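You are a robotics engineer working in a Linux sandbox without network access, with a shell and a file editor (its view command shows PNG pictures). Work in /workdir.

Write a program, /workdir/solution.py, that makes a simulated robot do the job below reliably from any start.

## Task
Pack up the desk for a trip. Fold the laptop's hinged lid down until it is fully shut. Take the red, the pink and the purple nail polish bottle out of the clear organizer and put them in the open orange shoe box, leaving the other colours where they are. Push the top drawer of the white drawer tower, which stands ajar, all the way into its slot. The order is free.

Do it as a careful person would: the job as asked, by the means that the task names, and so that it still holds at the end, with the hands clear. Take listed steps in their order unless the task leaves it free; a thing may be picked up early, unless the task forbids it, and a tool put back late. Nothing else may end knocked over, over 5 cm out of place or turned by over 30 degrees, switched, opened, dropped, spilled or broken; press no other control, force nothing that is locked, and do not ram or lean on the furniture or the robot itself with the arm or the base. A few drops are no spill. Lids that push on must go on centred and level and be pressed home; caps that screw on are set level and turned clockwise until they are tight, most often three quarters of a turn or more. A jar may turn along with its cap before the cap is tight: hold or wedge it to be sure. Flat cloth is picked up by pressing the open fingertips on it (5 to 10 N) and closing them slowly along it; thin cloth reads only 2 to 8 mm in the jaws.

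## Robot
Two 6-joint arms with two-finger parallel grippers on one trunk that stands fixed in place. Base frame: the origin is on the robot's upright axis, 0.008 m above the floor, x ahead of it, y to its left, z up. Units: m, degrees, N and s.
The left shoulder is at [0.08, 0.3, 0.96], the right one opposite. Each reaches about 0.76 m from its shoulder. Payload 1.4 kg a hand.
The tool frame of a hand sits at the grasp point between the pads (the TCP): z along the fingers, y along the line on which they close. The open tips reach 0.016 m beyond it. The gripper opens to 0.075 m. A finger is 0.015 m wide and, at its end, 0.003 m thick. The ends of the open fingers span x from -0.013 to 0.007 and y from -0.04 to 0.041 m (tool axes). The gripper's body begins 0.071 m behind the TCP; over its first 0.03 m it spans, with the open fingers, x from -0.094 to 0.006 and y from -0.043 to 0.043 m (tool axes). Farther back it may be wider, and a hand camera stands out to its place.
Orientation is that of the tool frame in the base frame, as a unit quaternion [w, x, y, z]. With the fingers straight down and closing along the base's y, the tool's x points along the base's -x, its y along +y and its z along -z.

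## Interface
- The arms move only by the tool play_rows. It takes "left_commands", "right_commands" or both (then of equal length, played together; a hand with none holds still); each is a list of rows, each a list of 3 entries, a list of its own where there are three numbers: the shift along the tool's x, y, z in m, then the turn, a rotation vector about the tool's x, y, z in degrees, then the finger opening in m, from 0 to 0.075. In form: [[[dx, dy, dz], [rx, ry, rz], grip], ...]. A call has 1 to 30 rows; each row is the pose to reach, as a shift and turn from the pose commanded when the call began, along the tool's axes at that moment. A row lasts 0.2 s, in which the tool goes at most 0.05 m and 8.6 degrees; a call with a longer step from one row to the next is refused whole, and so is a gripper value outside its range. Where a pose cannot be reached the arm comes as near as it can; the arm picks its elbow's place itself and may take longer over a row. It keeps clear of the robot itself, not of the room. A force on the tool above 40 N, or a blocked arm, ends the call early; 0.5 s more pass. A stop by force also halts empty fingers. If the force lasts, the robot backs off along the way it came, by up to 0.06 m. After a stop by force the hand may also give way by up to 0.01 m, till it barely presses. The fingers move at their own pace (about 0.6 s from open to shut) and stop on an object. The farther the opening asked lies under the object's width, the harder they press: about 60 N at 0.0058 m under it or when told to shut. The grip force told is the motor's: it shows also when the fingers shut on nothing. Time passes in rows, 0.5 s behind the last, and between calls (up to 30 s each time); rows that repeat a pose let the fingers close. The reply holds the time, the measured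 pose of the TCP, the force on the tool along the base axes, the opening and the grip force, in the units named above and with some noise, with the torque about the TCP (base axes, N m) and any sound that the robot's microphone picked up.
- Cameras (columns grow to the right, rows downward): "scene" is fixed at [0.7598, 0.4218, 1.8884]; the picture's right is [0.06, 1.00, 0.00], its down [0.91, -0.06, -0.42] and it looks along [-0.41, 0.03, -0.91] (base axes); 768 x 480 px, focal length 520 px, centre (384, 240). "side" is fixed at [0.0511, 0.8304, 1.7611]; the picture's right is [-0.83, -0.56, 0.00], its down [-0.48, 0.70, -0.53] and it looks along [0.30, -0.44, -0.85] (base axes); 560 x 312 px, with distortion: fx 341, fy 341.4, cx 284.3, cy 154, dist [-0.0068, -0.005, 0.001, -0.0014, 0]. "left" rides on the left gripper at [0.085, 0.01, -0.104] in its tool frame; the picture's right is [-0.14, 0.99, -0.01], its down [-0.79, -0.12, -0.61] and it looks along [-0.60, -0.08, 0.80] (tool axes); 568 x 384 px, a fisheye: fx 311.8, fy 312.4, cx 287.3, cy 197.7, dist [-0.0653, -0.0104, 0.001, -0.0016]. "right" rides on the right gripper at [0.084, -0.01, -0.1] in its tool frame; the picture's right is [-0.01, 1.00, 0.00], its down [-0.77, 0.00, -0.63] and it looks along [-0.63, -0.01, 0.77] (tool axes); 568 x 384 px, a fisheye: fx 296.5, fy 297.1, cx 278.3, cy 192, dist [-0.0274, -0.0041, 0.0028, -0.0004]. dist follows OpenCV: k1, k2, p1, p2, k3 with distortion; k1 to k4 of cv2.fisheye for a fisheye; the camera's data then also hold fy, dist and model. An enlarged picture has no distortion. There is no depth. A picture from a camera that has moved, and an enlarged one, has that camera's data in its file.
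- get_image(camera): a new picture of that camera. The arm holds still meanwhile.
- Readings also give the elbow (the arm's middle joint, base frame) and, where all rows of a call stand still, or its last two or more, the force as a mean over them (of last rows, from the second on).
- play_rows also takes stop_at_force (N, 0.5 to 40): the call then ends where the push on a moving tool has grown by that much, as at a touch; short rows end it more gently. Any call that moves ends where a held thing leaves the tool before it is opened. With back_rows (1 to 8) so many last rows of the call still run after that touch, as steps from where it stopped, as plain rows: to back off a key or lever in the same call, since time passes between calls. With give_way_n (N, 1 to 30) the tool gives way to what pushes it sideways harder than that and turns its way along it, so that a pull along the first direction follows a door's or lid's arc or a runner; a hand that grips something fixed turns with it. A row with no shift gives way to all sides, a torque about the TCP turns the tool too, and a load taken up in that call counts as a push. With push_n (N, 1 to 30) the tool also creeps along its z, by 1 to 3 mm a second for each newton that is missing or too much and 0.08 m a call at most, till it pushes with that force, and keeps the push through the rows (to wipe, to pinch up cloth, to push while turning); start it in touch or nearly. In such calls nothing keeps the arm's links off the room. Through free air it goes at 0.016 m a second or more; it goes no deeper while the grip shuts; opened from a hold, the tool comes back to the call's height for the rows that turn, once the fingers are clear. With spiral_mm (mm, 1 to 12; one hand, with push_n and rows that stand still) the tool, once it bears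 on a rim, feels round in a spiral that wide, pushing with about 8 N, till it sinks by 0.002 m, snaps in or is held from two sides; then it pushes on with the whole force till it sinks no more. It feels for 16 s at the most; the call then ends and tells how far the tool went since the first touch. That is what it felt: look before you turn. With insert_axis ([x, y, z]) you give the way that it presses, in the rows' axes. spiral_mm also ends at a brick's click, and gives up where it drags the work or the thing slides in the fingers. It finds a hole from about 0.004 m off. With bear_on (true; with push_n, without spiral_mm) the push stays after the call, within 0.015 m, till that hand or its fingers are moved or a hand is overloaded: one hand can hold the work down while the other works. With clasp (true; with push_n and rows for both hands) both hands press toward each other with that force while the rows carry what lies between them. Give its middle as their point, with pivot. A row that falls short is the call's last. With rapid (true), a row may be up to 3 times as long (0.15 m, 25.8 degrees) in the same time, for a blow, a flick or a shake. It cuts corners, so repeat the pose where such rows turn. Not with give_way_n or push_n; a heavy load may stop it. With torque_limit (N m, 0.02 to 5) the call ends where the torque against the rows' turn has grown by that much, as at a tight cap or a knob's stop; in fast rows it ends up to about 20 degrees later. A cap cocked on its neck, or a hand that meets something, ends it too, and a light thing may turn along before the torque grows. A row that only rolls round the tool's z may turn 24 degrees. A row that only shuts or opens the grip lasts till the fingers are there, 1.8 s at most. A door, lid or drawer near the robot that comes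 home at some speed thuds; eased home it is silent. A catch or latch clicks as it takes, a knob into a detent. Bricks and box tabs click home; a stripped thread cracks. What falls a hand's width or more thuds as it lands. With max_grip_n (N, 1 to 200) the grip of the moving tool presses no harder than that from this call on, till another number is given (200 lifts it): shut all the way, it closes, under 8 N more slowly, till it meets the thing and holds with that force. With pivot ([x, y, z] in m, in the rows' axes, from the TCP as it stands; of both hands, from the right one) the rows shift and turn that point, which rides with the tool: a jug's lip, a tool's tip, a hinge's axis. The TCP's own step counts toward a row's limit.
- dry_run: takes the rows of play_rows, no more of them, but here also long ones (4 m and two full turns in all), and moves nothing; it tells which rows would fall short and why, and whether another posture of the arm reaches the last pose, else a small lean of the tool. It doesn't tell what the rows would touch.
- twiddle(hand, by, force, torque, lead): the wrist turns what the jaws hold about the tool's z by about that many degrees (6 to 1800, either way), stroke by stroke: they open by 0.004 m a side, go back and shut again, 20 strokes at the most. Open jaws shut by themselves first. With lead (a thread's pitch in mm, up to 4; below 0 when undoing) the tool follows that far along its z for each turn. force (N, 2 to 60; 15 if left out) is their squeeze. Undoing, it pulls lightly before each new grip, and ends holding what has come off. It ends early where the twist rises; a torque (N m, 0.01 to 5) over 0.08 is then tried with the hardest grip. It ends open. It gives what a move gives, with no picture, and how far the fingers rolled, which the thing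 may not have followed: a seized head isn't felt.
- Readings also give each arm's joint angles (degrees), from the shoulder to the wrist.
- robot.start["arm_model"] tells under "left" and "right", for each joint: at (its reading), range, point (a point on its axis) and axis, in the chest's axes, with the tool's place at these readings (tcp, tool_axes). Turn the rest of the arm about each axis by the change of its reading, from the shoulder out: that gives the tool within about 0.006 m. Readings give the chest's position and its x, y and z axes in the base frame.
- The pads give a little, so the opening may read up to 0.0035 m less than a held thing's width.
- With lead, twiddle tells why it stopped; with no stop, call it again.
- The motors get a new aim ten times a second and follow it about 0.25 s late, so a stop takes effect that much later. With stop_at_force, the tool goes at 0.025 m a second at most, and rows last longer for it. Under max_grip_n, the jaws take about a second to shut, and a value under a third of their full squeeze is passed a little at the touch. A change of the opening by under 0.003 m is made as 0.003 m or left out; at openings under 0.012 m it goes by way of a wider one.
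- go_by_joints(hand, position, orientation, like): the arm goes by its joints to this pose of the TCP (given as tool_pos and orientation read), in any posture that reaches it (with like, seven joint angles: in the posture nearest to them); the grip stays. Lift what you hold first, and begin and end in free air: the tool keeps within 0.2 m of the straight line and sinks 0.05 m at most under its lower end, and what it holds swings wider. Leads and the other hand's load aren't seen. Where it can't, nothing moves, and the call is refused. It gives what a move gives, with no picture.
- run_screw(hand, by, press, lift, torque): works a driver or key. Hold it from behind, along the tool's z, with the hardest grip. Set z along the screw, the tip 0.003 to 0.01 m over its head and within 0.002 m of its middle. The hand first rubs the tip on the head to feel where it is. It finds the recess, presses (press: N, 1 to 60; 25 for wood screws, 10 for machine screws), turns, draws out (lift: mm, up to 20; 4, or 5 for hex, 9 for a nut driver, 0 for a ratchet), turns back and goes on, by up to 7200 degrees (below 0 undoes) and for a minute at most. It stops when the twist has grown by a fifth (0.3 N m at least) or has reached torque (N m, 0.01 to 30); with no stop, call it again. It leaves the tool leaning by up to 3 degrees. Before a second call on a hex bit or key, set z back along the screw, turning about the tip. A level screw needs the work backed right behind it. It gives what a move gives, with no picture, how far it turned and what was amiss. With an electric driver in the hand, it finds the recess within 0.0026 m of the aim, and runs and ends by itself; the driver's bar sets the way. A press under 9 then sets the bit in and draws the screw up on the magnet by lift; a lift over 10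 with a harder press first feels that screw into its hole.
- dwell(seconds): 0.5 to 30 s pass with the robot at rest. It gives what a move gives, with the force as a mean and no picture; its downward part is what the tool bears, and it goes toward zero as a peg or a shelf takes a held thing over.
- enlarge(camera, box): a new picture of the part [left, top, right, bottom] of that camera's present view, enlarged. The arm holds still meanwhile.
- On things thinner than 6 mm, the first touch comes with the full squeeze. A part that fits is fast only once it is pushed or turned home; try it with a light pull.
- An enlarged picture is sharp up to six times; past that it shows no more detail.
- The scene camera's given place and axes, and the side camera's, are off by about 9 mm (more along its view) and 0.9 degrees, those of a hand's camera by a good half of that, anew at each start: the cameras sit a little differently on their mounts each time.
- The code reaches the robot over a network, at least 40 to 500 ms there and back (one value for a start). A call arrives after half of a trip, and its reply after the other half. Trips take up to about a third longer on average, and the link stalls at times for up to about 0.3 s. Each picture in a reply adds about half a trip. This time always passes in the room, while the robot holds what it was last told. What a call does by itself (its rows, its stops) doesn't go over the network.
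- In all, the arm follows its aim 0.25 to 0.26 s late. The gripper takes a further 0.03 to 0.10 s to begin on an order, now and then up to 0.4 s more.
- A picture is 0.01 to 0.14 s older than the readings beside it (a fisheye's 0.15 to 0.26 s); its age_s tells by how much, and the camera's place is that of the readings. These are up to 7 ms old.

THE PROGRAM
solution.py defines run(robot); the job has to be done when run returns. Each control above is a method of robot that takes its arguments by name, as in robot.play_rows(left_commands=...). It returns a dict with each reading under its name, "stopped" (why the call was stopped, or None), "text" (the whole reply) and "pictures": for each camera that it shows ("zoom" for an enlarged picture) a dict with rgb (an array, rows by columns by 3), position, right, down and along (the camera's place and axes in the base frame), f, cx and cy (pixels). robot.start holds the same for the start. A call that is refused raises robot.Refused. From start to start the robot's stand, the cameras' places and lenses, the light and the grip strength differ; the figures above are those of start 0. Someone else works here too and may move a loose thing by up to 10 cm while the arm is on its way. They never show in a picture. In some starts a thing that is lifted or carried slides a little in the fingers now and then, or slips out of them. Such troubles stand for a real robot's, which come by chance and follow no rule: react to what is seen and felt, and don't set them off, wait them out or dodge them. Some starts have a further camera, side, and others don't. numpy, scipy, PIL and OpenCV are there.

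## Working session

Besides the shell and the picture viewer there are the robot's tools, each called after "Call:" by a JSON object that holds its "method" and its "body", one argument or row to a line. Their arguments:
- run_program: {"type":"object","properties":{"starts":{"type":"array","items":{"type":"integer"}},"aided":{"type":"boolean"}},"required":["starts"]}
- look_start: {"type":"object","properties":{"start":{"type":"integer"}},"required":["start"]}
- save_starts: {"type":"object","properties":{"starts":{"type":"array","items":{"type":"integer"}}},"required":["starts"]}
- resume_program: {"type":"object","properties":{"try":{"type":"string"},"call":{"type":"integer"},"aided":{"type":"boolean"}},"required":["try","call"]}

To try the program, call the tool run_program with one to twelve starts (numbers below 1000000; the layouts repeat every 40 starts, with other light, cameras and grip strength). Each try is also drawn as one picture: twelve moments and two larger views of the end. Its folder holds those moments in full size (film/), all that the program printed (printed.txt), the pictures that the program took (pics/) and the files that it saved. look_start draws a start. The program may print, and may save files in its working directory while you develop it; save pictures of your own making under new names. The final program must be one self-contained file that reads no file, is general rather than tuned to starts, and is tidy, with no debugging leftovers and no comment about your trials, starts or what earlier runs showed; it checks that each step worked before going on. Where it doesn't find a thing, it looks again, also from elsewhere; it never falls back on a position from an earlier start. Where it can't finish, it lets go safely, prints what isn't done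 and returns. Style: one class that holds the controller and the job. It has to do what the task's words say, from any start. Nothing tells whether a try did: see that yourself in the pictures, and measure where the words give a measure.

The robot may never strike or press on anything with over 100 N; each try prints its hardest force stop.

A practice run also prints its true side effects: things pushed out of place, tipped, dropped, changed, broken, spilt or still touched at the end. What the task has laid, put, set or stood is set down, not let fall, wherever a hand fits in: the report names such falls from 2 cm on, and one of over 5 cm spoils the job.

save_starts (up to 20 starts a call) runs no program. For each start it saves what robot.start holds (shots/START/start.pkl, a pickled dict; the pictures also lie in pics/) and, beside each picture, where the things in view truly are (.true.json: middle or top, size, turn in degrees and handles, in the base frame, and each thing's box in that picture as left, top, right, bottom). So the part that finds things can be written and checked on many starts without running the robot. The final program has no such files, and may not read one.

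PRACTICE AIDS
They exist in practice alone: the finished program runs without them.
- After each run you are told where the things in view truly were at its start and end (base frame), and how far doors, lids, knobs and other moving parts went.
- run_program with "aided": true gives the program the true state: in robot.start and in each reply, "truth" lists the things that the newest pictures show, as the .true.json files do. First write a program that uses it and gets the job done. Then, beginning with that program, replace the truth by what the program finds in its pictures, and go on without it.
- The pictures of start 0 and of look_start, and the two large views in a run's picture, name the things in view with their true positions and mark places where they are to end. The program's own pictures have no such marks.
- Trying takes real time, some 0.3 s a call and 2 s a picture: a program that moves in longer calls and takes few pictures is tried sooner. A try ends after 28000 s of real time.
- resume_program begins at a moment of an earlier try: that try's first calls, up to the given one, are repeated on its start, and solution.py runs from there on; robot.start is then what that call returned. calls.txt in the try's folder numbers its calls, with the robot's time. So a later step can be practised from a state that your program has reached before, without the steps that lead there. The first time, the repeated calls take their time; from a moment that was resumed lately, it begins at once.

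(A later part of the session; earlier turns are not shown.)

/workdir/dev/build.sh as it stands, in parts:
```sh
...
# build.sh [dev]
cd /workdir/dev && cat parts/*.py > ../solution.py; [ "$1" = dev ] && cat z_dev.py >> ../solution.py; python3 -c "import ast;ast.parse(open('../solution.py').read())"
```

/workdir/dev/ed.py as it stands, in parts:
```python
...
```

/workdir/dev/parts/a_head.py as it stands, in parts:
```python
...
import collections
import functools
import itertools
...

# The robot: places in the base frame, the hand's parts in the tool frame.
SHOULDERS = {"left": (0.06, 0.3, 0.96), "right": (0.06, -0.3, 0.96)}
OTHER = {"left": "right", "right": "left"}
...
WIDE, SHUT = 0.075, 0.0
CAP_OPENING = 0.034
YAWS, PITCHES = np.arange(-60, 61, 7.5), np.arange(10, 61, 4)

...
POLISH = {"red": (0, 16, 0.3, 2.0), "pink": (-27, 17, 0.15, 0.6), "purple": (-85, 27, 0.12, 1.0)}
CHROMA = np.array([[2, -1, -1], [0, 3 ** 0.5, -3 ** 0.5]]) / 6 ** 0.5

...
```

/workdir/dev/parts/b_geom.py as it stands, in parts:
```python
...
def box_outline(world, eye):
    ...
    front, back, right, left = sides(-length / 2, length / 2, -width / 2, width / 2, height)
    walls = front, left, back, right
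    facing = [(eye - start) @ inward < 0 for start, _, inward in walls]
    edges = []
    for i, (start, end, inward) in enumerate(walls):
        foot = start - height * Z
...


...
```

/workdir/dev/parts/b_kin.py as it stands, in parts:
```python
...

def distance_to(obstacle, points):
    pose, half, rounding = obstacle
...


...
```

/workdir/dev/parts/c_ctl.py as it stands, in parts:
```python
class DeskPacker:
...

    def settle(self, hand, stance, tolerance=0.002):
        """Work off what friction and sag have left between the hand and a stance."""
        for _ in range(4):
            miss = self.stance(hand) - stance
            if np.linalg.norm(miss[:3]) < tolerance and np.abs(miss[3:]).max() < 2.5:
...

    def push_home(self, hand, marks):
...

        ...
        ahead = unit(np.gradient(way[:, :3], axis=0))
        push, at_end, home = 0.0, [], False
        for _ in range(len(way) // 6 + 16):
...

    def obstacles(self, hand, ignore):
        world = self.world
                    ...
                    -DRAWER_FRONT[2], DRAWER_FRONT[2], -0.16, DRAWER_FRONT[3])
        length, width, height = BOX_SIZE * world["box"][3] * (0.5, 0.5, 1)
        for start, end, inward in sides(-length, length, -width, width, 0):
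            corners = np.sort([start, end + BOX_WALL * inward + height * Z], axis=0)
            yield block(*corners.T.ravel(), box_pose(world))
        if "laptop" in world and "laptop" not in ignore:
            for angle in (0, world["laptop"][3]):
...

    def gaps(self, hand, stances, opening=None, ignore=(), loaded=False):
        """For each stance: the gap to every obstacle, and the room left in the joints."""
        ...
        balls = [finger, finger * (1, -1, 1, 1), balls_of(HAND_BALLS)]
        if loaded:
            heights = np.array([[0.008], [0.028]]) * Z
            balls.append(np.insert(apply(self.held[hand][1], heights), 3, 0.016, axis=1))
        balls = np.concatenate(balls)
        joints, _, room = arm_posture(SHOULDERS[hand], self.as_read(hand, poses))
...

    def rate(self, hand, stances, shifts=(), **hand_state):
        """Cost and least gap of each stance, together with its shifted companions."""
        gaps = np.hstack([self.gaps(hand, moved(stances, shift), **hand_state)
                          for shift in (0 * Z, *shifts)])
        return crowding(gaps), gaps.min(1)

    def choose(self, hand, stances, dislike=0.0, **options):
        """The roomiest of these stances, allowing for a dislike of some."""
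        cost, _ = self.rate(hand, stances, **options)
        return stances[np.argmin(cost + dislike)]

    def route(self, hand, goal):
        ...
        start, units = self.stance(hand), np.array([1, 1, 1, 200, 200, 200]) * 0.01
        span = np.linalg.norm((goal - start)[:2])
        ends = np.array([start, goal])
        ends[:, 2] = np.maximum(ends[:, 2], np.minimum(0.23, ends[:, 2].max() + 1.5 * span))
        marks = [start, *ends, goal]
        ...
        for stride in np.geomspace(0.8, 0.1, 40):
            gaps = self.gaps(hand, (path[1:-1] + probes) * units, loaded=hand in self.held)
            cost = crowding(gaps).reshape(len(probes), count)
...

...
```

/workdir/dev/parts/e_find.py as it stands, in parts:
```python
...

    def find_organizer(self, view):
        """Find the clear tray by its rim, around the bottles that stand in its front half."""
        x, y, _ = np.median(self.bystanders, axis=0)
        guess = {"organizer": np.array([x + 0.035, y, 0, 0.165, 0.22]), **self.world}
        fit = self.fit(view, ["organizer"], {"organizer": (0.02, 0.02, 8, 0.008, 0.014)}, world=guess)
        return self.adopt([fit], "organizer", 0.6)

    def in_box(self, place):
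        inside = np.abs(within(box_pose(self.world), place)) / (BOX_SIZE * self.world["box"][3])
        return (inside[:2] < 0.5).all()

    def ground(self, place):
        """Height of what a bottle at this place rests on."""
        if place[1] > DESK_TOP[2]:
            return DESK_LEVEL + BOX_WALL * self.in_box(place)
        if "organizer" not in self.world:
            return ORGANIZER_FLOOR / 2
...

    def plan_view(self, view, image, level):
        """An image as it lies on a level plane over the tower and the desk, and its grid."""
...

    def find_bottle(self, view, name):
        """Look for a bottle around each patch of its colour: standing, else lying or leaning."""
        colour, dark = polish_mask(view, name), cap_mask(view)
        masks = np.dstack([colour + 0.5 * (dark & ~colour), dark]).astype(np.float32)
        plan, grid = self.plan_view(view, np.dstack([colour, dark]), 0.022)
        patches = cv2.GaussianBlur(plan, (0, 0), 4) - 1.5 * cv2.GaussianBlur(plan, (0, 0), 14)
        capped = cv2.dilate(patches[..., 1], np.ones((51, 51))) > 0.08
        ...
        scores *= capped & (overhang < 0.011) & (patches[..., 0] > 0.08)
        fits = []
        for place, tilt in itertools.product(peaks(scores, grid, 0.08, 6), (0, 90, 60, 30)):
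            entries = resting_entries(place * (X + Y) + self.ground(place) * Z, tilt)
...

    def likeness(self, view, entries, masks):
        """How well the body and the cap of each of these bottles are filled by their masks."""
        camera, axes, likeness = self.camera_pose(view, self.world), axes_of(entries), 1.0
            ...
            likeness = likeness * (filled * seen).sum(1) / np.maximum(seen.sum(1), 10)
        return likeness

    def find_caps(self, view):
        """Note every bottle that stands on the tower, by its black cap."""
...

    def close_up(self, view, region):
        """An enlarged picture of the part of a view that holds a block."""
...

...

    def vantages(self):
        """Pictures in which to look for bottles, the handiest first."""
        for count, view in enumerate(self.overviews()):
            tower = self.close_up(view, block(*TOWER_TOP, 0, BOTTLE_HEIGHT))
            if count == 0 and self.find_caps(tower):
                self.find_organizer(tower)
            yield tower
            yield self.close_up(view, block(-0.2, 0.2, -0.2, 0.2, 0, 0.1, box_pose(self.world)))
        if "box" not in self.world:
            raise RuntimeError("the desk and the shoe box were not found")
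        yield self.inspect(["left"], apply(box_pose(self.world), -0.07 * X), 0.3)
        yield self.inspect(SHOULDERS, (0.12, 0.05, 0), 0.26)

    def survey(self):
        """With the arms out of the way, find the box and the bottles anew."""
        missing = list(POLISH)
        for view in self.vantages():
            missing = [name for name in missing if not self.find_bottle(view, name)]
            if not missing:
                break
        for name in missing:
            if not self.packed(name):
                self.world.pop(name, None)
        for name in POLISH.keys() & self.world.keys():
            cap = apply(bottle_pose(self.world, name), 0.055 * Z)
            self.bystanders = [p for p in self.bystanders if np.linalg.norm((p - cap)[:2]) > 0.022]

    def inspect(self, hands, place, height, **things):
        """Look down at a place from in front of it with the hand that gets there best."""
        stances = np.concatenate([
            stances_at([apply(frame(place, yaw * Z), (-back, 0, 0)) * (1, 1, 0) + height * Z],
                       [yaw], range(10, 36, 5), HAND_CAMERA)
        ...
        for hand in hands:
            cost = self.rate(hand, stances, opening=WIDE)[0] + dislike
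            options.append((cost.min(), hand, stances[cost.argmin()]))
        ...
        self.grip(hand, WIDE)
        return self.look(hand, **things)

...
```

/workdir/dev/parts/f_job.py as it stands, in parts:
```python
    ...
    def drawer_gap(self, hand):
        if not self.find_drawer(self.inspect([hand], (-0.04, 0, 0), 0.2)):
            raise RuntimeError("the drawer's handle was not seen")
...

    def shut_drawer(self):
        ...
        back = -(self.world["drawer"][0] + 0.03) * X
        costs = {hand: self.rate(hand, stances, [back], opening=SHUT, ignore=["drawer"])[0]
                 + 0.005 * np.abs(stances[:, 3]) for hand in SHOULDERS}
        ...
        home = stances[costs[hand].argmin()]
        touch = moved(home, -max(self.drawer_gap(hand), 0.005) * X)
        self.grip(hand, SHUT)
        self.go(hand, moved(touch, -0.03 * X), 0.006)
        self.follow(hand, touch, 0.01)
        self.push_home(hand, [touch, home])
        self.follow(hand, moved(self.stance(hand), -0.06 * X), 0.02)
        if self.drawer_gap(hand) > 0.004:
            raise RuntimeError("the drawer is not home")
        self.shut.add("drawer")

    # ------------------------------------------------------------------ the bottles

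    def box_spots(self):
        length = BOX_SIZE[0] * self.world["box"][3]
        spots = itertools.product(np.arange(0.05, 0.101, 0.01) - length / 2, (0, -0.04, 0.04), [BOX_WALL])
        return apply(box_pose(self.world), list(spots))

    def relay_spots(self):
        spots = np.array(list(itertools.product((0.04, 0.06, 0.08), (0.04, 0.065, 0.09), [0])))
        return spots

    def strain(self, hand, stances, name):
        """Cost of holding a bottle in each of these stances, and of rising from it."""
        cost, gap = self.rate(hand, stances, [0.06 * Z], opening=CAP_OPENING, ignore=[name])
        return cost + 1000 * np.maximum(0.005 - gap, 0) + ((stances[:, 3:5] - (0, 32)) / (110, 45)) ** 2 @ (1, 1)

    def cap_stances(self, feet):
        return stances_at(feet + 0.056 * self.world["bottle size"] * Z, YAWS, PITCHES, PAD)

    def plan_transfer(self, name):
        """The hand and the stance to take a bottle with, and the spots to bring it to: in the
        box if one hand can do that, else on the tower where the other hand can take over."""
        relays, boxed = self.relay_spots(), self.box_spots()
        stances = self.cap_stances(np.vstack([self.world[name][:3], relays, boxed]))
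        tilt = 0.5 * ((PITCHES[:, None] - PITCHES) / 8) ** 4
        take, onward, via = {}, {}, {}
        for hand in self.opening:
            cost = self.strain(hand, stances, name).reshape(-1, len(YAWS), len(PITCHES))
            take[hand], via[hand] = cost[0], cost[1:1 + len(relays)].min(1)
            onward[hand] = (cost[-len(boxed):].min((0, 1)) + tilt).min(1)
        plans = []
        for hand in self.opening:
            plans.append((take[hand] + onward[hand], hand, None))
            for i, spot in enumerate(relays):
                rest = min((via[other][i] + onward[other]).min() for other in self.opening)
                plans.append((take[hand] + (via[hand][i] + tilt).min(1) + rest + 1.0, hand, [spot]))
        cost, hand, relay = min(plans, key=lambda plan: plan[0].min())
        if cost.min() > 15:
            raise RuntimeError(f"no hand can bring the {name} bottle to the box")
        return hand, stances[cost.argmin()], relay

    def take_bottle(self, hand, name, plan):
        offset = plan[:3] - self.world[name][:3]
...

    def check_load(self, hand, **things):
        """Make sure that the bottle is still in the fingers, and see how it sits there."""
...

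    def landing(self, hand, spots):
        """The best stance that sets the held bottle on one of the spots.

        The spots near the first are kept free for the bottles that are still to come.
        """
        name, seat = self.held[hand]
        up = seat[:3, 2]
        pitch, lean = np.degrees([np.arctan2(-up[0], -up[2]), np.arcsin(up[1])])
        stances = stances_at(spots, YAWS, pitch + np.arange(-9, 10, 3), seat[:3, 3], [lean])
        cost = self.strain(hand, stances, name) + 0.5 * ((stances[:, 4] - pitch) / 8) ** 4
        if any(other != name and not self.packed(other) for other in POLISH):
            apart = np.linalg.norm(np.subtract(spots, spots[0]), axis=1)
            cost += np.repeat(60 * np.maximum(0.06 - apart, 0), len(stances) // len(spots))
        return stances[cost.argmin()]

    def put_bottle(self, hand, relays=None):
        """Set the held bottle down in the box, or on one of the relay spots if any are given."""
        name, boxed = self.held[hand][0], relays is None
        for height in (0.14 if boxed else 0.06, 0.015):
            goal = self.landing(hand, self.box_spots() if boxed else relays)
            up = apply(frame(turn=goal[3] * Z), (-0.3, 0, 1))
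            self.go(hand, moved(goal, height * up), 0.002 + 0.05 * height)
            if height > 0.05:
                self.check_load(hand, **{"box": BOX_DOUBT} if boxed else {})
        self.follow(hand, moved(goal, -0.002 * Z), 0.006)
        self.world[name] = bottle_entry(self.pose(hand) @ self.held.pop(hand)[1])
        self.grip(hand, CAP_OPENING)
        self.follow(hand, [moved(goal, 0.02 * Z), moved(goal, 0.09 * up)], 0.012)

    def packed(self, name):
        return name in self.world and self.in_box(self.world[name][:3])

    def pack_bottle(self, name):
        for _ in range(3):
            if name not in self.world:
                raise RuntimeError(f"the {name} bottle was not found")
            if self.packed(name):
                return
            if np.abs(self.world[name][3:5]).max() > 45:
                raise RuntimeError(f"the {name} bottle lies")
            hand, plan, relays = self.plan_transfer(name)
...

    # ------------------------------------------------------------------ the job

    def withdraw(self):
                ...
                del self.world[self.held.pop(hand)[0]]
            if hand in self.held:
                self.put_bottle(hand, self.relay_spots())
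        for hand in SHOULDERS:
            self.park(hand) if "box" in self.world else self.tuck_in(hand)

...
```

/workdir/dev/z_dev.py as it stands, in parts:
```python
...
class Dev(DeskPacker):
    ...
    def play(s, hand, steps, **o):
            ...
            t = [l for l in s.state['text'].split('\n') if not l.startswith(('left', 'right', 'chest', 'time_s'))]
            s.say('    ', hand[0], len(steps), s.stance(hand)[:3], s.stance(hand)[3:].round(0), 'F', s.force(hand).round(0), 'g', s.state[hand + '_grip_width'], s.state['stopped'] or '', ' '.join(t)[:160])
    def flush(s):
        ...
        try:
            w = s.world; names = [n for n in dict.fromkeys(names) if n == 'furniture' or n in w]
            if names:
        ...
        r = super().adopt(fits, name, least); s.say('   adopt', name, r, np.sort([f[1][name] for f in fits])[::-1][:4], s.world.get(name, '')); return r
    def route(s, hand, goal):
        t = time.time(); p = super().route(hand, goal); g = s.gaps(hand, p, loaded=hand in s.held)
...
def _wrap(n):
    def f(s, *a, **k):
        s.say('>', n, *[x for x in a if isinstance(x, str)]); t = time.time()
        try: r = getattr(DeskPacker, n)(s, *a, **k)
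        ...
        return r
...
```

```bash
cd /workdir/dev && python3 - <<'E'
from ed import *
sub('a_head.py',"CAP_OPENING = 0.034\n","")
cut('e_find.py','    def in_box(','    def plan_view','''    def in_box(self, places):
        length, width, _ = BOX_SIZE * self.world["box"][3] / 2
        return distance_to(block(-length, length, -width, width, -1, 1, box_pose(self.world)), places) < 0

    def beside_organizer(self, place):
        """How far a place lies outside the organizer."""
        depth, width = self.world["organizer"][3:] / 2
        return distance_to(block(-depth, depth, -width, width, -1, 1, organizer_pose(self.world)), place)

    def ground(self, place):
        """Height of what a bottle at this place rests on."""
        if place[1] > DESK_TOP[2]:
            return DESK_LEVEL + BOX_WALL * self.in_box(place)
        return ORGANIZER_FLOOR * (self.beside_organizer(place) < 0)

''')
cut('e_find.py','    def find_organizer(','    def in_box','''    def find_organizer(self, view):
        """Note the bottles on the tower by their black caps, and the clear tray around them."""
        levels = ORGANIZER_FLOOR + np.linspace(*BOTTLE_CAP[1:3], 4) * self.world["bottle size"]
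        plans, (grid, *_) = zip(*(self.plan_view(view, cap_mask(view), level) for level in levels))
        plan = np.mean(plans, axis=0)
        caps = cv2.GaussianBlur(plan, (0, 0), 2) - cv2.GaussianBlur(plan, (0, 0), 10)
        caps *= distance_to(block(*TOWER_TOP, 0, 1), grid) < -0.01
        self.bystanders = [np.array([x, y, ORGANIZER_FLOOR]) for x, y, _ in peaks(caps, grid, 0.4, 14)]
        if not self.bystanders:
            return False
        x, y, _ = np.mean(self.bystanders, axis=0)
        guess = {"organizer": np.array([x + 0.035, y, 0, 0.165, 0.22]), **self.world}
        fit = self.fit(view, ["organizer"], {"organizer": (0.02, 0.02, 8, 0.008, 0.014)}, world=guess)
        return self.adopt([fit], "organizer", 0.3)

''')
cut('e_find.py','    def find_caps(','    def close_up','')
cut('e_find.py','    def find_bottle(','        colour, dark = polish','''    def find_bottle(self, view, name):
        """Try each patch of a bottle's colour for a bottle that stands, lies or leans.

        Returns how convincing the best of them is, from 0 to 1, and its entry.
        """
''')
cut('e_find.py','        fits = []\n        for place, tilt','    def likeness','''        best = 0.0, None
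        for place, (tilt, favour) in itertools.product(peaks(scores, grid, 0.08, 6), TILTS.items()):
            leans = 0 < tilt < 90
            if best[0] > 0.7 or leans and self.beside_organizer(place) > 0.04 and not self.in_box(place):
                continue
            entries = resting_entries(place * (X + Y) + self.ground(place) * Z, tilt)
            filled = self.likeness(view, entries, masks)
            if filled.max() > 0.3:
                doubts = {name: (0.003, 0.003, 0.001, 0, 10 * leans, 10 * (tilt > 0))}
                world, shares = self.fit(view, [name], doubts,
                                         world={**self.world, name: entries[filled.argmax()]})
                merit = favour * shares[name] ** 0.5 * self.likeness(view, world[name][None], masks)[0]
                best = max(best, (merit, world[name]), key=lambda guess: guess[0])
        return best

''')
sub('a_head.py',"CHROMA =","TILTS = {0: 1.0, 90: 0.7, 60: 0.62, 30: 0.62}   # how a bottle may rest, and how readily we believe it\nCHROMA =")
sub('e_find.py','''        return likeness

''','''        angles = np.linspace(0, 2 * np.pi, 16, endpoint=False)[:, None]
        ring = 0.03 * (np.cos(angles) * camera[:3, 0] + np.sin(angles) * camera[:3, 1])
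        ring = ring + (entries[:, :3] + axes * BOTTLE_BODY[2] / 2)[:, None]
        around = sample(masks, project(view, within(camera, ring)))[..., 0] > 0.75
        return likeness * (1 - 2 * around.mean(1))

''')
sub('e_find.py','"""How well the body and the cap of each of these bottles are filled by their masks."""','"""How well the masks fill each bottle\'s body and cap, with none of its colour around."""')
cut('e_find.py','    def vantages(','        for name in POLISH.keys()','''    def vantages(self):
        """Pictures in which to look for bottles, the handiest first."""
        found = False
        for view in self.overviews():
            reach = self.world["box"][1] + 0.13
            view = self.close_up(view, block(-0.03, 0.43, -0.16, reach, 0, BOX_SIZE[2]))
            found = found or self.find_organizer(view)
            if found:
                yield view
        if not found:
            raise RuntimeError("the desk, the shoe box and the organizer were not all found")
        for hands, place in ((SHOULDERS, apply(organizer_pose(self.world), (-0.09, 0.05, 0))),
                             (["left"], apply(box_pose(self.world), -0.09 * X))):
            with contextlib.suppress(RuntimeError):
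                yield self.inspect(hands, place)

    def survey(self):
        """With the arms out of the way, find the box and the bottles outside it anew."""
        merits = {name: 0.3 for name in POLISH if not self.packed(name)}
        self.world = {key: value for key, value in self.world.items() if key not in merits}
        for view in self.vantages():
            for name in merits:
                merit, entry = self.find_bottle(view, name)
                if merit > merits[name]:
                    merits[name], self.world[name] = merit, entry
            merits = {name: merit for name, merit in merits.items() if merit < 0.55}
            if not merits:
                break
''')
sub('a_head.py',"import functools","import contextlib\nimport functools")
sub('e_find.py',"def inspect(self, hands, place, height, **things):","def inspect(self, hands, place):")
sub('e_find.py',"""        stances = np.concatenate([
            stances_at([apply(frame(place, yaw""","""        height = place[2] + (0.29 if self.in_box(place) else 0.24)
        stances = np.concatenate([
            stances_at([apply(frame(place, yaw""")
sub('e_find.py',"return self.look(hand, **things)","return self.look(hand)")
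sub('f_job.py',"self.inspect([hand], (-0.04, 0, 0), 0.2)","self.inspect([hand], np.array([-0.04, 0, -0.04]))")

# control
cut('c_ctl.py','        push, at_end, home = 0.0','    def obstacles','''        push, reached, forces, home = 0.0, 0, [], False
        for step in range(len(way) // 6 + 20):
            last, reached = reached, np.linalg.norm((way - self.stance(hand))[:, :3], axis=1).argmin()
            i = min(reached + np.clip(reached - last + 2, 2, 10), len(way) - 1)
            before = self.stance(hand)
            self.follow(hand, self.pressing(hand, way[i], push * ahead[i]), 0.012, touching=True)
            short, gained = np.diff([way[i], self.stance(hand), before], axis=0)[:, :3] @ -ahead[i]
            force = -self.force(hand) @ ahead[i]
            if i == len(way) - 1 and short < 0.008:
                home = gained < 0.0025 and force > np.median(forces[-5:] or [12]) + 8
                if home or short < -0.02:
                    break
                more = 4
            else:
                give = (self.pressing(hand, way[i], ahead[i]) - way[i])[:3] @ ahead[i]
                more = short / give + 2.5 * (gained < 0.002)
                forces += [force] * int(gained > 0.003 and step > 1)
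            push += min(more, 33 - np.linalg.norm(self.force(hand)))
        self.follow(hand, self.stance(hand), 0.015, touching=True)
        return home and short > -0.013

''')
sub('c_ctl.py','''        length, width, height = BOX_SIZE * world["box"][3] * (0.5, 0.5, 1)
        for start, end, inward in sides(-length, length, -width, width, 0):
            corners = np.sort([start, end + BOX_WALL * inward + height * Z], axis=0)
            yield block(*corners.T.ravel(), box_pose(world))
''','''        yield from walls(box_pose(world), *BOX_SIZE * world["box"][3])
        if "organizer" not in ignore:
            yield from walls(organizer_pose(world), *world["organizer"][3:], ORGANIZER_RIM)
''')
sub('b_kin.py','def distance_to(','''def walls(pose, length, width, height):
    for start, end, inward in sides(-length / 2, length / 2, -width / 2, width / 2, 0):
        corners = np.sort([start, end + BOX_WALL * inward + height * Z], axis=0)
        yield block(*corners.T.ravel(), pose)


def distance_to(''')
sub('b_geom.py',"    walls = front, left, back, right\n    facing = [(eye - start) @ inward < 0 for start, _, inward in walls]","    rim = front, left, back, right\n    facing = [(eye - start) @ inward < 0 for start, _, inward in rim]")
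sub('b_geom.py',"enumerate(walls)","enumerate(rim)")
sub('c_ctl.py',"opening=None, ignore=(), loaded=False):","opening=None, ignore=()):")
sub('c_ctl.py','''        if loaded:
            heights = np.array([[0.008], [0.028]]) * Z
            balls.append(np.insert(apply(self.held[hand][1], heights), 3, 0.016, axis=1))
''','''        if hand in self.held:
            balls.append(self.load(hand))
''')
sub('c_ctl.py','    def gaps(','''    def load(self, hand):
        """The held bottle as balls in the tool frame."""
        balls = balls_of(BOTTLE_BALLS) * self.world["bottle size"]
        return np.column_stack([apply(self.held[hand][1], balls[:, :3]), balls[:, 3]])

    def gaps(''')
sub('c_ctl.py',", loaded=hand in self.held)",")",2)
cut('c_ctl.py','    def rate(','    def route','''    def rate(self, hand, stances, shifts=(), **hand_state):
        """Cost of each stance together with its shifted companions: over 5 for a touch."""
        gaps = np.hstack([self.gaps(hand, moved(stances, shift), **hand_state)
                          for shift in (0 * Z, *shifts)])
        return crowding(gaps) + 1000 * np.maximum(0.005 - gaps, 0).sum(1)

    def choose(self, hand, stances, dislike=0.0, **options):
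        """The roomiest of these stances, allowing for a dislike of some."""
        return stances[np.argmin(self.rate(hand, stances, **options) + dislike)]

''')
sub('c_ctl.py',"        span = np.linalg.norm((goal - start)[:2])\n","        rise = np.linalg.norm((goal - start)[:2]) * (0.15 if hand in self.held else 1.5)\n")
sub('c_ctl.py',"ends[:, 2].max() + 1.5 * span","ends[:, 2].max() + rise")
sub('e_find.py',"opening=WIDE)[0] + dislike","opening=WIDE) + dislike")
sub('f_job.py','ignore=["drawer"])[0]','ignore=["drawer"])')
cut('f_job.py','        touch = moved(home, -max','    # ------------------------------------------------------------------ the bottles','''        touch = moved(home, -max(self.drawer_gap(hand), 0.005) * X)
        self.grip(hand, SHUT)
        self.go(hand, moved(touch, -0.03 * X), 0.006)
        self.follow(hand, touch, 0.01)
        felt = self.push_home(hand, [touch, moved(home, 0.008 * X)])
        self.follow(hand, moved(self.stance(hand), -0.06 * X), 0.02)
        if self.drawer_gap(hand) > (0.007 if felt else 0.001):
            raise RuntimeError("the drawer is not home")
        self.shut.add("drawer")

''')
cut('f_job.py','    def box_spots','    def check_load','''    def box_spots(self):
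        depths = np.array([0.05, 0.06, 0.075, 0.09, 0.105, 0.135, 0.16]) - BOX_SIZE[0] * self.world["box"][3] / 2
        return apply(box_pose(self.world), list(itertools.product(depths, (0, -0.04, 0.04), [BOX_WALL])))

    def stands(self, name):
        return bottle_pose(self.world, name)[2, 2] > 0.95

    def strain(self, hand, stances, opening, *ignore):
        """Cost of holding a bottle in each of these stances, and of rising from it."""
        awkward = ((stances[:, 3:] - (0, 32, 0)) / (110, 45, 25)) ** 2
        return self.rate(hand, stances, [0.06 * Z], opening=opening, ignore=ignore) + awkward.sum(1)

    def hold(self, name):
        """How far up a bottle to grip it, and its width there: the cap, unless it lies."""
        lies = bottle_pose(self.world, name)[2, 2] < 0.3
        return np.multiply((0.022, 2 * BOTTLE_BODY[0]) if lies else (0.056, 2 * BOTTLE_CAP[0]),
                           self.world["bottle size"])

    def grasps(self, hand, name):
        """Stances in which a hand may take a bottle, and their costs."""
        pose, (height, width) = bottle_pose(self.world, name), self.hold(name)
        if self.stands(name):
            stances = stances_at([apply(pose, height * Z)], YAWS, PITCHES, PAD)
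            return stances, self.strain(hand, stances, width + 0.02, name, "organizer")
        stances = stances_at([apply(pose, height * Z) + 0.004 * Z], range(-120, 121, 10), PITCHES, PAD,
                             range(-20, 21, 10))
        askew = poses_of(stances)[:, :3, 1] @ pose[:3, 2]
        return stances, self.strain(hand, stances, width + 0.01, name) / 3 + (askew / 0.2) ** 2

    def plan_transfer(self, name):
        """The hand and the stance to take a bottle with; and, if that hand cannot bring it
        to the box, the spot on the tower where the other hand can take over."""
        spots = np.vstack([RELAY_SPOTS, self.box_spots()[:15]])
        stances = stances_at(spots + 0.056 * Z, YAWS, PITCHES, PAD)
        tilt = 0.5 * ((PITCHES[:, None] - PITCHES) / 8) ** 4 * self.stands(name)
        onward, via, plans = {}, {}, []
        for hand in SHOULDERS:
            cost = self.strain(hand, stances, 0.034, name).reshape(len(spots), len(YAWS), -1).min(1)
            via[hand], onward[hand] = cost, (cost[len(RELAY_SPOTS):].min(0) + tilt).min(1)
        for hand in SHOULDERS:
            grasps, cost = self.grasps(hand, name)
            pitches = np.searchsorted(PITCHES, grasps[:, 4])
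            plans.append((cost + onward[hand][pitches], hand, grasps, None))
            for i, spot in enumerate(RELAY_SPOTS):
                rest = 1 + min((via[other][i] + onward[other]).min() for other in SHOULDERS)
                plans.append((cost + (via[hand][i] + tilt).min(1)[pitches] + rest, hand, grasps, [spot]))
        cost, hand, grasps, relays = min(plans, key=lambda plan: plan[0].min())
        if cost.min() > 20:
            raise RuntimeError(f"no hand can bring the {name} bottle to the box")
        return hand, grasps[cost.argmin()], relays

    def take_bottle(self, hand, name, grasp):
        """Close in on a bottle from above, looking again on the way, and lift it."""
        (height, width), fallen = self.hold(name), not self.stands(name)
        doubts = {name: (0.003, 0.003, 0.001, 0, 2 * fallen, 5 * fallen)}
        offset = moved(grasp, -apply(bottle_pose(self.world, name), height * Z))
        hover = max(grasp[2], 0.055) + 0.04 - grasp[2]

        def aim(shift):
            return moved(offset, apply(bottle_pose(self.world, name), height * Z) + shift)

        self.grip(hand, width + 0.02)
        self.go(hand, aim(hover * Z), 0.004)
        self.look(hand, **doubts)
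        self.settle(hand, aim((hover - 0.005) * Z), 0.003)
        self.follow(hand, aim(0.85 * width * Z), 0.01)
        self.look(hand, **doubts)
        self.settle(hand, aim(0.7 * width * Z))
        self.grip(hand, width + 0.009)
        self.follow(hand, aim(-0.001 * Z), 0.006)
        self.settle(hand, aim(-0.001 * Z), 0.004, 2)
        self.held[hand] = name, np.linalg.inv(self.pose(hand)) @ bottle_pose(self.world, name)
        self.grip(hand, SHUT)
        self.follow(hand, [aim((0.005, -0.002, 0.025)), aim((0.005, -0.002, hover + 0.05))], 0.012)
        self.check_load(hand)

''')
cut('f_job.py','    def landing','    def packed','''    def landing(self, hand, spots):
        """The best stance that sets the held bottle on one of the spots, upright or flat.

        The spots near the first are kept free for the bottles that are still to come.
        """
        (name, seat), load = self.held[hand], self.load(hand)
        lean = np.clip(np.degrees(seat[1, 2]), -10, 10)
        drops = (0,) if seat[2, 2] < -0.3 < 0.2 < -seat[0, 2] else (0, 0.012, 0.024)
        places = [spot + drop * Z for spot in spots for drop in drops]
        stances = stances_at(places, YAWS[4:-4], PITCHES, load[0, :3], [lean])
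        up = poses_of(stances)[:, 2, :3]
        stances[:, 2] -= (up @ (load - load[0])[:, :3].T - load[:, 3]).min(1)
        tilt = np.degrees(np.arccos((up @ seat[:3, 2]).clip(-1, 1)))
        cost = self.strain(hand, stances, self.state[hand + "_grip_width"] + 0.02)
        cost += np.minimum(0.5 * (tilt / 8) ** 4, 5 + ((tilt - 90) / 45) ** 2)
        dislike = 600 * np.tile(drops, len(spots))
        if len(spots) > 1 and any(other != name and not self.packed(other) for other in POLISH):
            dislike = dislike + 60 * (0.06 - np.linalg.norm(places - places[0], axis=1)).clip(0)
        return stances[np.argmin(cost + dislike.repeat(len(stances) // len(places)))]

    def put_bottle(self, hand, relays=None):
        """Set the held bottle down in the box, or on one of the relay spots if any are given."""
        name, boxed = self.held[hand][0], relays is None
        for height in (0.14 if boxed else 0.05, 0.015):
            goal = self.landing(hand, self.box_spots() if boxed else relays)
            self.go(hand, self.above(hand, goal, height), 0.002 + 0.05 * height)
            if height > 0.02:
                self.check_load(hand, **{"box": BOX_DOUBT} if boxed else {})
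        self.follow(hand, moved(goal, -0.002 * Z), 0.006)
        self.world[name] = bottle_entry(self.pose(hand) @ self.held.pop(hand)[1])
        self.grip(hand, self.state[hand + "_grip_width"] + 0.02)
        self.follow(hand, [moved(goal, 0.02 * Z), self.above(hand, goal, 0.09)], 0.012)

    def above(self, hand, stance, height):
        """A stance so much higher, and drawn back as far as the lamp or the reach demands."""
        slants = np.arange(0, 0.5, 0.1)
        backward = frame(turn=stance[3] * Z)[:3, 0] * -height
        stances = np.array([moved(stance, height * Z + slant * backward) for slant in slants])
        return self.choose(hand, stances, 0.5 * slants)

''')
cut('f_job.py','    def pack_bottle','    # ------------------------------------------------------------------ the job','''    def confirm(self, hand, name):
        """See from close by where a bottle is, and how it rests."""
        merit, entry = self.find_bottle(self.inspect([hand], self.world[name][:3]), name)
        self.world[name] = entry
        if merit < 0.3:
            del self.world[name]
            raise RuntimeError(f"the {name} bottle is not where it was expected")

    def pack_bottle(self, name):
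        if name not in self.world:
            raise RuntimeError(f"the {name} bottle was not found")
        seen_by = None
        for _ in range(8):
            if self.packed(name):
                return
            hand, grasp, relays = self.plan_transfer(name)
            if hand != seen_by:
                self.confirm(seen_by := hand, name)
                continue
            self.take_bottle(hand, name, grasp)
            self.put_bottle(hand, relays)
            seen_by = None
            if relays is None:
                self.confirm(hand, name)
        raise RuntimeError(f"the {name} bottle is not in the box")

''')
sub('f_job.py',"self.relay_spots()","RELAY_SPOTS")
sub('f_job.py','self.park(hand) if "box" in self.world else','self.park(hand) if "organizer" in self.world else')
sub('a_head.py',"\n# The robot:","RELAY_SPOTS = np.array(list(itertools.product((0.04, 0.06, 0.08), (0.04, 0.065, 0.09), [0])))\n\n# The robot:")
sub('c_ctl.py',"tolerance=0.002):","tolerance=0.002, rounds=4):")
sub('c_ctl.py',"for _ in range(4):\n            miss","for _ in range(rounds):\n            miss")
s=open('z_dev.py').read()
s=s.replace(", loaded=hand in s.held)",")").replace("search_bottle take_lying","find_bottle push_home").replace("' '.join(t)[:160])","'thud' * ('heard' in ' '.join(t)))").replace("s.say('>', n, *[x for x in a if isinstance(x, str)]); t","(n in ('find_bottle','landing','plan_transfer')) or s.say('>', n, *[x for x in a if isinstance(x, str)]); t").replace("s.say('<', n, r,","s.say('<', n, *[x for x in a if isinstance(x, str)], str(r).replace('array','').replace('np.float64',''),")
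s=s.replace("n == 'furniture' or n in w]","n == 'furniture' or w.get(n) is not None]")
open('z_dev.py','w').write(s)
E
./build.sh; cat > t7.py <<'E'
from rec import *
for run in ('010_start1','010_start5'):
    J,v=at(run,2,True);J.find_organizer(v);print(J.world['organizer'])
    for n in S.POLISH: m,e=J.find_bottle(v,n);print(m,e);J.world[n]=e
    J.bystanders=[p for p in J.bystanders if all(np.linalg.norm(p-J.world[n][:3])>.022 for n in S.POLISH)]
    t=time.time();print(J.plan_transfer('red'),time.time()-t)
    for e in ([.06,.05,.013,0,90,80],[.15,.144,.013,0,90,180],[.07,0,.013,0,90,-40]):
        J.world['red']=np.array(e,float);t=time.time()
        try:
            h,g,r=J.plan_transfer('red');print(h,g,r,round(time.time()-t,1));J.held={h:('red',np.linalg.inv(S.poses_of(g)[0])@S.bottle_pose(J.world,'red'))};J.state[h+'_grip_width']=.026
            t=time.time();l=J.landing(h,J.box_spots() if r is None else r);print('   ',l,np.sort(J.gaps(h,l)[0])[:3],round(time.time()-t,1));J.held={}
        except RuntimeError as x: print(x)
E
python3 t7.py | ./lg
```

```text
[.217 -.001 14.162 .163 .207]
0.654681906768171 [.141 .069 .004]
0.7194517914913985 [.157 .033 .004]
0.5629480061347442 [.164 -.007 .004]
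(left, array([.138, .071, .063, -30 , 42 , ]), None) 1.0828540325164795
left [.064 .075 .021 -100 30 ] None 1.3
 [.115 .225 .036  22 ] [.004 .005 .007] .8
left [.124 .143 .02  46 20] None 1.2
 [.116 .227 .038  26 ] [.004 .006 .008] .9
left [.084 -.012 .02 -40 42 ] None 1.3
 [.214 .224 .035 -30 50 -] [.004 .012 .017] .9
[.235 -.001 -.581 .173 .225]
0.7547064645528695 [.193 .079 .004]
0.8249579113843054 [.187 .04 .004]
0.7572487984104519 [.187 .001 .004]
(right, array([.188, .079, .062, 7.5 , 50 , ]), [array([.04, .09, ])]) 1.1486122608184814
right [.063 .068 .021 80 34 ] [array([.04, .09, ])] 1.4
 [.045 .09 .021  34 -] [- .024 .029] .0
right [.124 .143 .019  50 20] [array([.04, .09, ])] 1.4
 [.028 .091 .021  42 ] [ .024 .029] .0
left [.083 -.011 .019 -40 58 ] None 1.2
 [.113 .304 .045  34 -] [.004 .008 .008] .8
```

```bash
cd /workdir/dev && ./build.sh dev && cat > sm <<'E'
#!/bin/bash
# sm run pattern_from n_lines : show part of a log
/workdir/dev/lg /workdir/runs/$1/log.txt | awk -v p="$2" -v n="$3" -v k="${4:-1}" '$0~p{c++} c>=k{print; if(++m>=n) exit}' | sed -E 's/ n [0-9]+ gap/ gap/; s/ of [0-9]+ [.0-9]+s//; s/ box:\[[^]]*\]//' | cut -c1-${W:-120}
E
chmod +x sm
```

```text
(no output)
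```

Call:
{"method": "run_program", "body": {
  "starts": [1,3,6,8,9,10]
}}

```text
start 1: the program ran to its end; ended at 268 s after 159 calls; force stops 0; side effects: none; picture: runs/011_start1/film.png
truly, at the start (base frame, m): laptop lid middle [0.359, 0.726, 0.881], turned to 67.7 degrees (shut 0.0, open 125.0); nail polish bottle middle [0.611, 0.303, 0.788], turned 173.0 degrees; shoe box middle [0.537, 0.497, 0.82], turned 40.0 degrees; nail polish bottle middle [0.647, 0.286, 0.788], turned -164.0 degrees; nail polish bottle middle [0.679, 0.259, 0.788], turned -73.0 degrees; top drawer tower drawer middle [0.625, 0.225, 0.64], slid to 0.05 (shut 0.0, open 0.274); laptop middle [0.305, 0.681, 0.769], turned -50.0 degrees; rent card middle [0.037, 1.011, 0.762], turned 38.0 degrees
truly, at the end (base frame, m): laptop lid middle [0.305, 0.681, 0.781], turned to -0.0 degrees (shut 0.0, open 125.0); nail polish bottle middle [0.51, 0.42, 0.798], turned -165.0 degrees; shoe box middle [0.537, 0.497, 0.82], turned 40.0 degrees; nail polish bottle middle [0.469, 0.492, 0.798], turned -157.0 degrees; nail polish bottle middle [0.47, 0.442, 0.798], turned -21.0 degrees; top drawer tower drawer middle [0.664, 0.257, 0.64], slid to -0.0 (shut 0.0, open 0.274)
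truly, parts that move: laptop lid turns from 0 (shut) to 125 (open) degrees: 67.7 at the start, -0 to 67.7 on the way, -0 at the end; top drawer tower drawer slides from 0 (shut) to 274 (open) mm: 50 at the start, -0 to 50 on the way, -0 at the end; desk lamp switch slides from 0 (shut) to 2 (open) mm: -0 at the start, -0 to -0 on the way, -0 at the end; second drawer tower drawer slides from 0 (shut) to 274 (open) mm: 0 at the start, 0 to 0 on the way, 0 at the end
t 268.1 336 pics 32

start 3: the program ran to its end; ended at 336 s after 212 calls; force stops 0; side effects: none; picture: runs/011_start3/film.png
truly, at the start (base frame, m): laptop lid middle [0.228, 0.715, 0.872], turned to 65.4 degrees (shut 0.0, open 125.0); nail polish bottle middle [0.554, 0.393, 0.783], turned 137.0 degrees; shoe box middle [0.438, 0.515, 0.81], turned 48.0 degrees; nail polish bottle middle [0.573, 0.358, 0.783], turned 31.0 degrees; nail polish bottle middle [0.601, 0.331, 0.783], turned -70.0 degrees; top drawer tower drawer middle [0.562, 0.257, 0.632], slid to 0.05 (shut 0.0, open 0.274); laptop middle [0.184, 0.666, 0.761], turned -42.0 degrees; rent card middle [-0.126, 0.957, 0.754], turned 46.0 degrees
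truly, at the end (base frame, m): laptop lid middle [0.184, 0.666, 0.773], turned to -0.0 degrees (shut 0.0, open 125.0); nail polish bottle middle [0.426, 0.44, 0.793], turned 137.0 degrees; shoe box middle [0.438, 0.515, 0.81], turned 48.0 degrees; nail polish bottle middle [0.371, 0.499, 0.793], turned 46.0 degrees; nail polish bottle middle [0.377, 0.443, 0.793], turned -56.0 degrees; top drawer tower drawer middle [0.596, 0.294, 0.632], slid to -0.0 (shut 0.0, open 0.274); laptop middle [0.184, 0.666, 0.761], turned -42.0 degrees
truly, parts that move: laptop lid turns from 0 (shut) to 125 (open) degrees: 65.4 at the start, -0 to 65.4 on the way, -0 at the end; top drawer tower drawer slides from 0 (shut) to 274 (open) mm: 50 at the start, -0 to 50 on the way, -0 at the end; desk lamp switch slides from 0 (shut) to 2 (open) mm: -0 at the start, -0 to -0 on the way, -0 at the end; second drawer tower drawer slides from 0 (shut) to 274 (open) mm: 0 at the start, 0 to 0 on the way, 0 at the end
Could not shut the laptop this time: the laptop's lid is not shut
Could not shut the drawer this time: the right arm was stopped: stopped in row 4 (right hand): the arm was blocked (hand on something outside); the commanded pose is now the measured one
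Could not shut the laptop this time: the laptop's lid is not shut
Could not get clear this time: there is no clear way for the left hand
Could not get clear this time: there is no clear way for the left hand
Could not get clear this time: there is no clear way for the left hand
Could not get clear this time: there is no clear way for the left hand
Could not get clear this time: there is no clear way for the left hand
Could not get clear this time: there is no clear way for the left hand
Could not get clear this time: there is no clear way for the left hand
Could not get clear this time: there is no clear way for the left hand
Could not get clear this time: there is no clear way for the left hand
Could not get clear this time: there is no clear way for the left hand
Not done: shut the laptop
Not done: shut the drawer
t 336.0 408 pics 30

start 6: the program ran to its end; ended at 393 s after 219 calls; force stops 0; side effects: none; picture: runs/011_start6/film.png
truly, at the start (base frame, m): laptop lid middle [0.69, 0.359, 0.893], turned to 74.7 degrees (shut 0.0, open 125.0); nail polish bottle middle [0.646, -0.109, 0.797], turned -22.0 degrees; shoe box middle [0.671, 0.069, 0.826], turned 1.0 degrees; nail polish bottle middle [0.642, -0.152, 0.797], turned 36.0 degrees; nail polish bottle middle [0.639, -0.191, 0.797], turned -119.0 degrees; top drawer tower drawer middle [0.567, -0.198, 0.648], slid to 0.05 (shut 0.0, open 0.274); nail polish bottle middle [0.642, -0.27, 0.797], turned -90.0 degrees; thread spool middle [0.485, -0.266, 0.634], turned -81.0 degrees; nail polish bottle middle [0.642, -0.232, 0.797], turned -90.0 degrees; thread spool middle [0.484, -0.221, 0.634], turned -101.0 degrees; thread spool middle [0.531, -0.265, 0.634], turned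 -96.0 degrees; thread spool middle [0.479, -0.175, 0.634], turned -103.0 degrees; thread spool middle [0.53, -0.218, 0.634], turned -80.0 degrees; nail polish bottle middle [0.688, -0.272, 0.797], turned -90.0 degrees; thread spool middle [0.533, -0.171, 0.634], turned -91.0 degrees; nail polish bottle middle [0.688, -0.232, 0.797], turned -90.0 degrees
truly, at the end (base frame, m): laptop lid middle [0.608, 0.358, 0.789], turned to -0.0 degrees (shut 0.0, open 125.0); nail polish bottle middle [0.618, 0.031, 0.807], turned -30.0 degrees; shoe box middle [0.671, 0.069, 0.826], turned 1.0 degrees; nail polish bottle middle [0.631, 0.109, 0.807], turned 63.0 degrees; nail polish bottle middle [0.58, 0.071, 0.807], turned -103.0 degrees; top drawer tower drawer middle [0.617, -0.197, 0.648], slid to -0.0 (shut 0.0, open 0.274)
truly, parts that move: laptop lid turns from 0 (shut) to 125 (open) degrees: 74.7 at the start, -0 to 74.7 on the way, -0 at the end; top drawer tower drawer slides from 0 (shut) to 274 (open) mm: 50 at the start, -0 to 50 on the way, -0 at the end; laptop power button slides from 0 (shut) to 2 (open) mm: -0 at the start, -0 to -0 on the way, -0 at the end; second drawer tower drawer slides from 0 (shut) to 274 (open) mm: 0 at the start, 0 to 0 on the way, 0 at the end
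Could not put the purple bottle in the box this time: the purple bottle is not where it was expected
t 392.0 461 pics 37

start 8: the program ran to its end; ended at 292 s after 162 calls; force stops 0; side effects: none; picture: runs/011_start8/film.png
truly, at the start (base frame, m): laptop lid middle [0.216, 0.76, 0.883], turned to 83.2 degrees (shut 0.0, open 125.0); nail polish bottle middle [0.534, 0.386, 0.783], turned -145.0 degrees; shoe box middle [0.415, 0.544, 0.819], turned 51.0 degrees; nail polish bottle middle [0.571, 0.37, 0.783], turned -56.0 degrees; nail polish bottle middle [0.597, 0.344, 0.783], turned -93.0 degrees; top drawer tower drawer middle [0.552, 0.293, 0.635], slid to 0.05 (shut 0.0, open 0.274); nail polish bottle middle [0.564, 0.428, 0.783], turned -37.0 degrees; nail polish bottle middle [0.596, 0.404, 0.783], turned -37.0 degrees; nail polish bottle middle [0.628, 0.321, 0.783], turned -37.0 degrees; nail polish bottle middle [0.628, 0.38, 0.783], turned -37.0 degrees; thread spool middle [0.438, 0.269, 0.621], turned -40.0 degrees; nail polish bottle middle [0.657, 0.299, 0.783], turned -37.0 degrees; make-up organizer middle [0.639, 0.388, 0.771], turned -37.0 degrees; thread spool middle [0.478, 0.241, 0.621], turned -53.0 degrees; nail polish bottle middle [0.657, 0.358, 0.783], turned -37.0 degrees; thread spool middle [0.507, 0.351, 0.621], turned -60.0 degrees
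truly, at the end (base frame, m): laptop lid middle [0.154, 0.683, 0.776], turned to -0.0 degrees (shut 0.0, open 125.0); nail polish bottle middle [0.406, 0.464, 0.793], turned -160.0 degrees; shoe box middle [0.415, 0.544, 0.819], turned 51.0 degrees; nail polish bottle middle [0.337, 0.509, 0.793], turned -43.0 degrees; nail polish bottle middle [0.377, 0.432, 0.793], turned -93.0 degrees; top drawer tower drawer middle [0.584, 0.332, 0.635], slid to -0.0 (shut 0.0, open 0.274); left wardrobe door middle [-0.039, -0.765, 1.136], turned to 0.0 degrees (shut 0.0, open 108.0)
truly, parts that move: laptop lid turns from 0 (shut) to 125 (open) degrees: 83.2 at the start, -0 to 83.2 on the way, -0 at the end; top drawer tower drawer slides from 0 (shut) to 274 (open) mm: 50 at the start, -0 to 50 on the way, -0 at the end; left wardrobe door turns from 0 (shut) to 108 (open) degrees: 0 at the start, 0 to 0 on the way, 0 at the end; desk lamp switch slides from 0 (shut) to 2 (open) mm: -0 at the start, -0 to -0 on the way, -0 at the end; second drawer tower drawer slides from 0 (shut) to 274 (open) mm: 0 at the start, 0 to 0 on the way, 0 at the end; third drawer tower drawer slides from 0 (shut) to 274 (open) mm: 0 at the start, 0 to 0 on the way, 0 at the end
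Could not shut the drawer this time: the right arm was stopped: stopped in row 4 (right hand): the arm was blocked (hand on something outside); the commanded pose is now the measured one
t 291.2 351 pics 30

start 9: the program ran to its end; ended at 438 s after 246 calls; force stops 0; side effects: none; picture: runs/011_start9/film.png
truly, at the start (base frame, m): laptop lid middle [0.709, 0.421, 0.887], turned to 74.7 degrees (shut 0.0, open 125.0); nail polish bottle middle [0.676, -0.058, 0.794], turned -11.0 degrees; shoe box middle [0.704, 0.13, 0.818], turned 4.0 degrees; nail polish bottle middle [0.683, -0.103, 0.794], turned 44.0 degrees; nail polish bottle middle [0.682, -0.141, 0.794], turned 78.0 degrees; top drawer tower drawer middle [0.614, -0.142, 0.642], slid to 0.05 (shut 0.0, open 0.274); nail polish bottle middle [0.694, -0.216, 0.794], turned -84.0 degrees; thread spool middle [0.581, -0.21, 0.628], turned -93.0 degrees; nail polish bottle middle [0.69, -0.18, 0.794], turned -84.0 degrees; thread spool middle [0.578, -0.164, 0.628], turned -77.0 degrees; thread spool middle [0.579, -0.117, 0.628], turned -88.0 degrees; thread spool middle [0.526, -0.077, 0.628], turned -79.0 degrees; nail polish bottle middle [0.739, -0.213, 0.794], turned -84.0 degrees; nail polish bottle middle [0.735, -0.175, 0.794], turned -84.0 degrees; laptop middle [0.627, 0.415, 0.771], turned -86.0 degrees; nail polish bottle middle [0.731, -0.139, 0.794], turned -84.0 degrees
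truly, at the end (base frame, m): laptop lid middle [0.627, 0.415, 0.783], turned to -0.0 degrees (shut 0.0, open 125.0); nail polish bottle middle [0.656, 0.084, 0.804], turned -19.0 degrees; shoe box middle [0.704, 0.13, 0.818], turned 4.0 degrees; nail polish bottle middle [0.669, 0.169, 0.804], turned 66.0 degrees; nail polish bottle middle [0.635, 0.124, 0.804], turned 85.0 degrees; top drawer tower drawer middle [0.664, -0.138, 0.642], slid to -0.0 (shut 0.0, open 0.274)
truly, parts that move: laptop lid turns from 0 (shut) to 125 (open) degrees: 74.7 at the start, -0 to 74.7 on the way, -0 at the end; top drawer tower drawer slides from 0 (shut) to 274 (open) mm: 50 at the start, -0 to 50 on the way, -0 at the end; desk lamp switch slides from 0 (shut) to 2 (open) mm: -0 at the start, -0 to -0 on the way, -0 at the end; laptop power button slides from 0 (shut) to 2 (open) mm: -0 at the start, -0 to -0 on the way, -0 at the end; second drawer tower drawer slides from 0 (shut) to 274 (open) mm: 0 at the start, 0 to 0 on the way, 0 at the end
t 436.8 517 pics 46

start 10: the program ran to its end; ended at 229 s after 135 calls; force stops 0; side effects: none; picture: runs/011_start10/film.png
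truly, at the start (base frame, m): laptop lid middle [0.354, 0.777, 0.892], turned to 71.3 degrees (shut 0.0, open 125.0); nail polish bottle middle [0.61, 0.375, 0.802], turned 35.0 degrees; shoe box middle [0.523, 0.54, 0.829], turned 39.0 degrees; nail polish bottle middle [0.638, 0.343, 0.802], turned 84.0 degrees; nail polish bottle middle [0.664, 0.314, 0.802], turned 168.0 degrees; top drawer tower drawer middle [0.606, 0.266, 0.649], slid to 0.05 (shut 0.0, open 0.274); laptop middle [0.295, 0.728, 0.778], turned -51.0 degrees; rent card middle [0.034, 1.064, 0.771], turned 37.0 degrees
truly, at the end (base frame, m): laptop lid middle [0.295, 0.728, 0.79], turned to -0.0 degrees (shut 0.0, open 125.0); nail polish bottle middle [0.5, 0.473, 0.812], turned 28.0 degrees; shoe box middle [0.523, 0.54, 0.829], turned 39.0 degrees; nail polish bottle middle [0.443, 0.527, 0.812], turned 100.0 degrees; nail polish bottle middle [0.456, 0.486, 0.812], turned -171.0 degrees; top drawer tower drawer middle [0.645, 0.298, 0.649], slid to -0.0 (shut 0.0, open 0.274)
truly, parts that move: laptop lid turns from 0 (shut) to 125 (open) degrees: 71.3 at the start, -0 to 71.3 on the way, -0 at the end; top drawer tower drawer slides from 0 (shut) to 274 (open) mm: 50 at the start, -0 to 50 on the way, -0 at the end; desk lamp switch slides from 0 (shut) to 2 (open) mm: -0 at the start, -0 to -0 on the way, -0 at the end; second drawer tower drawer slides from 0 (shut) to 274 (open) mm: 0 at the start, 0 to 0 on the way, 0 at the end
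t 228.9 283 pics 27
```

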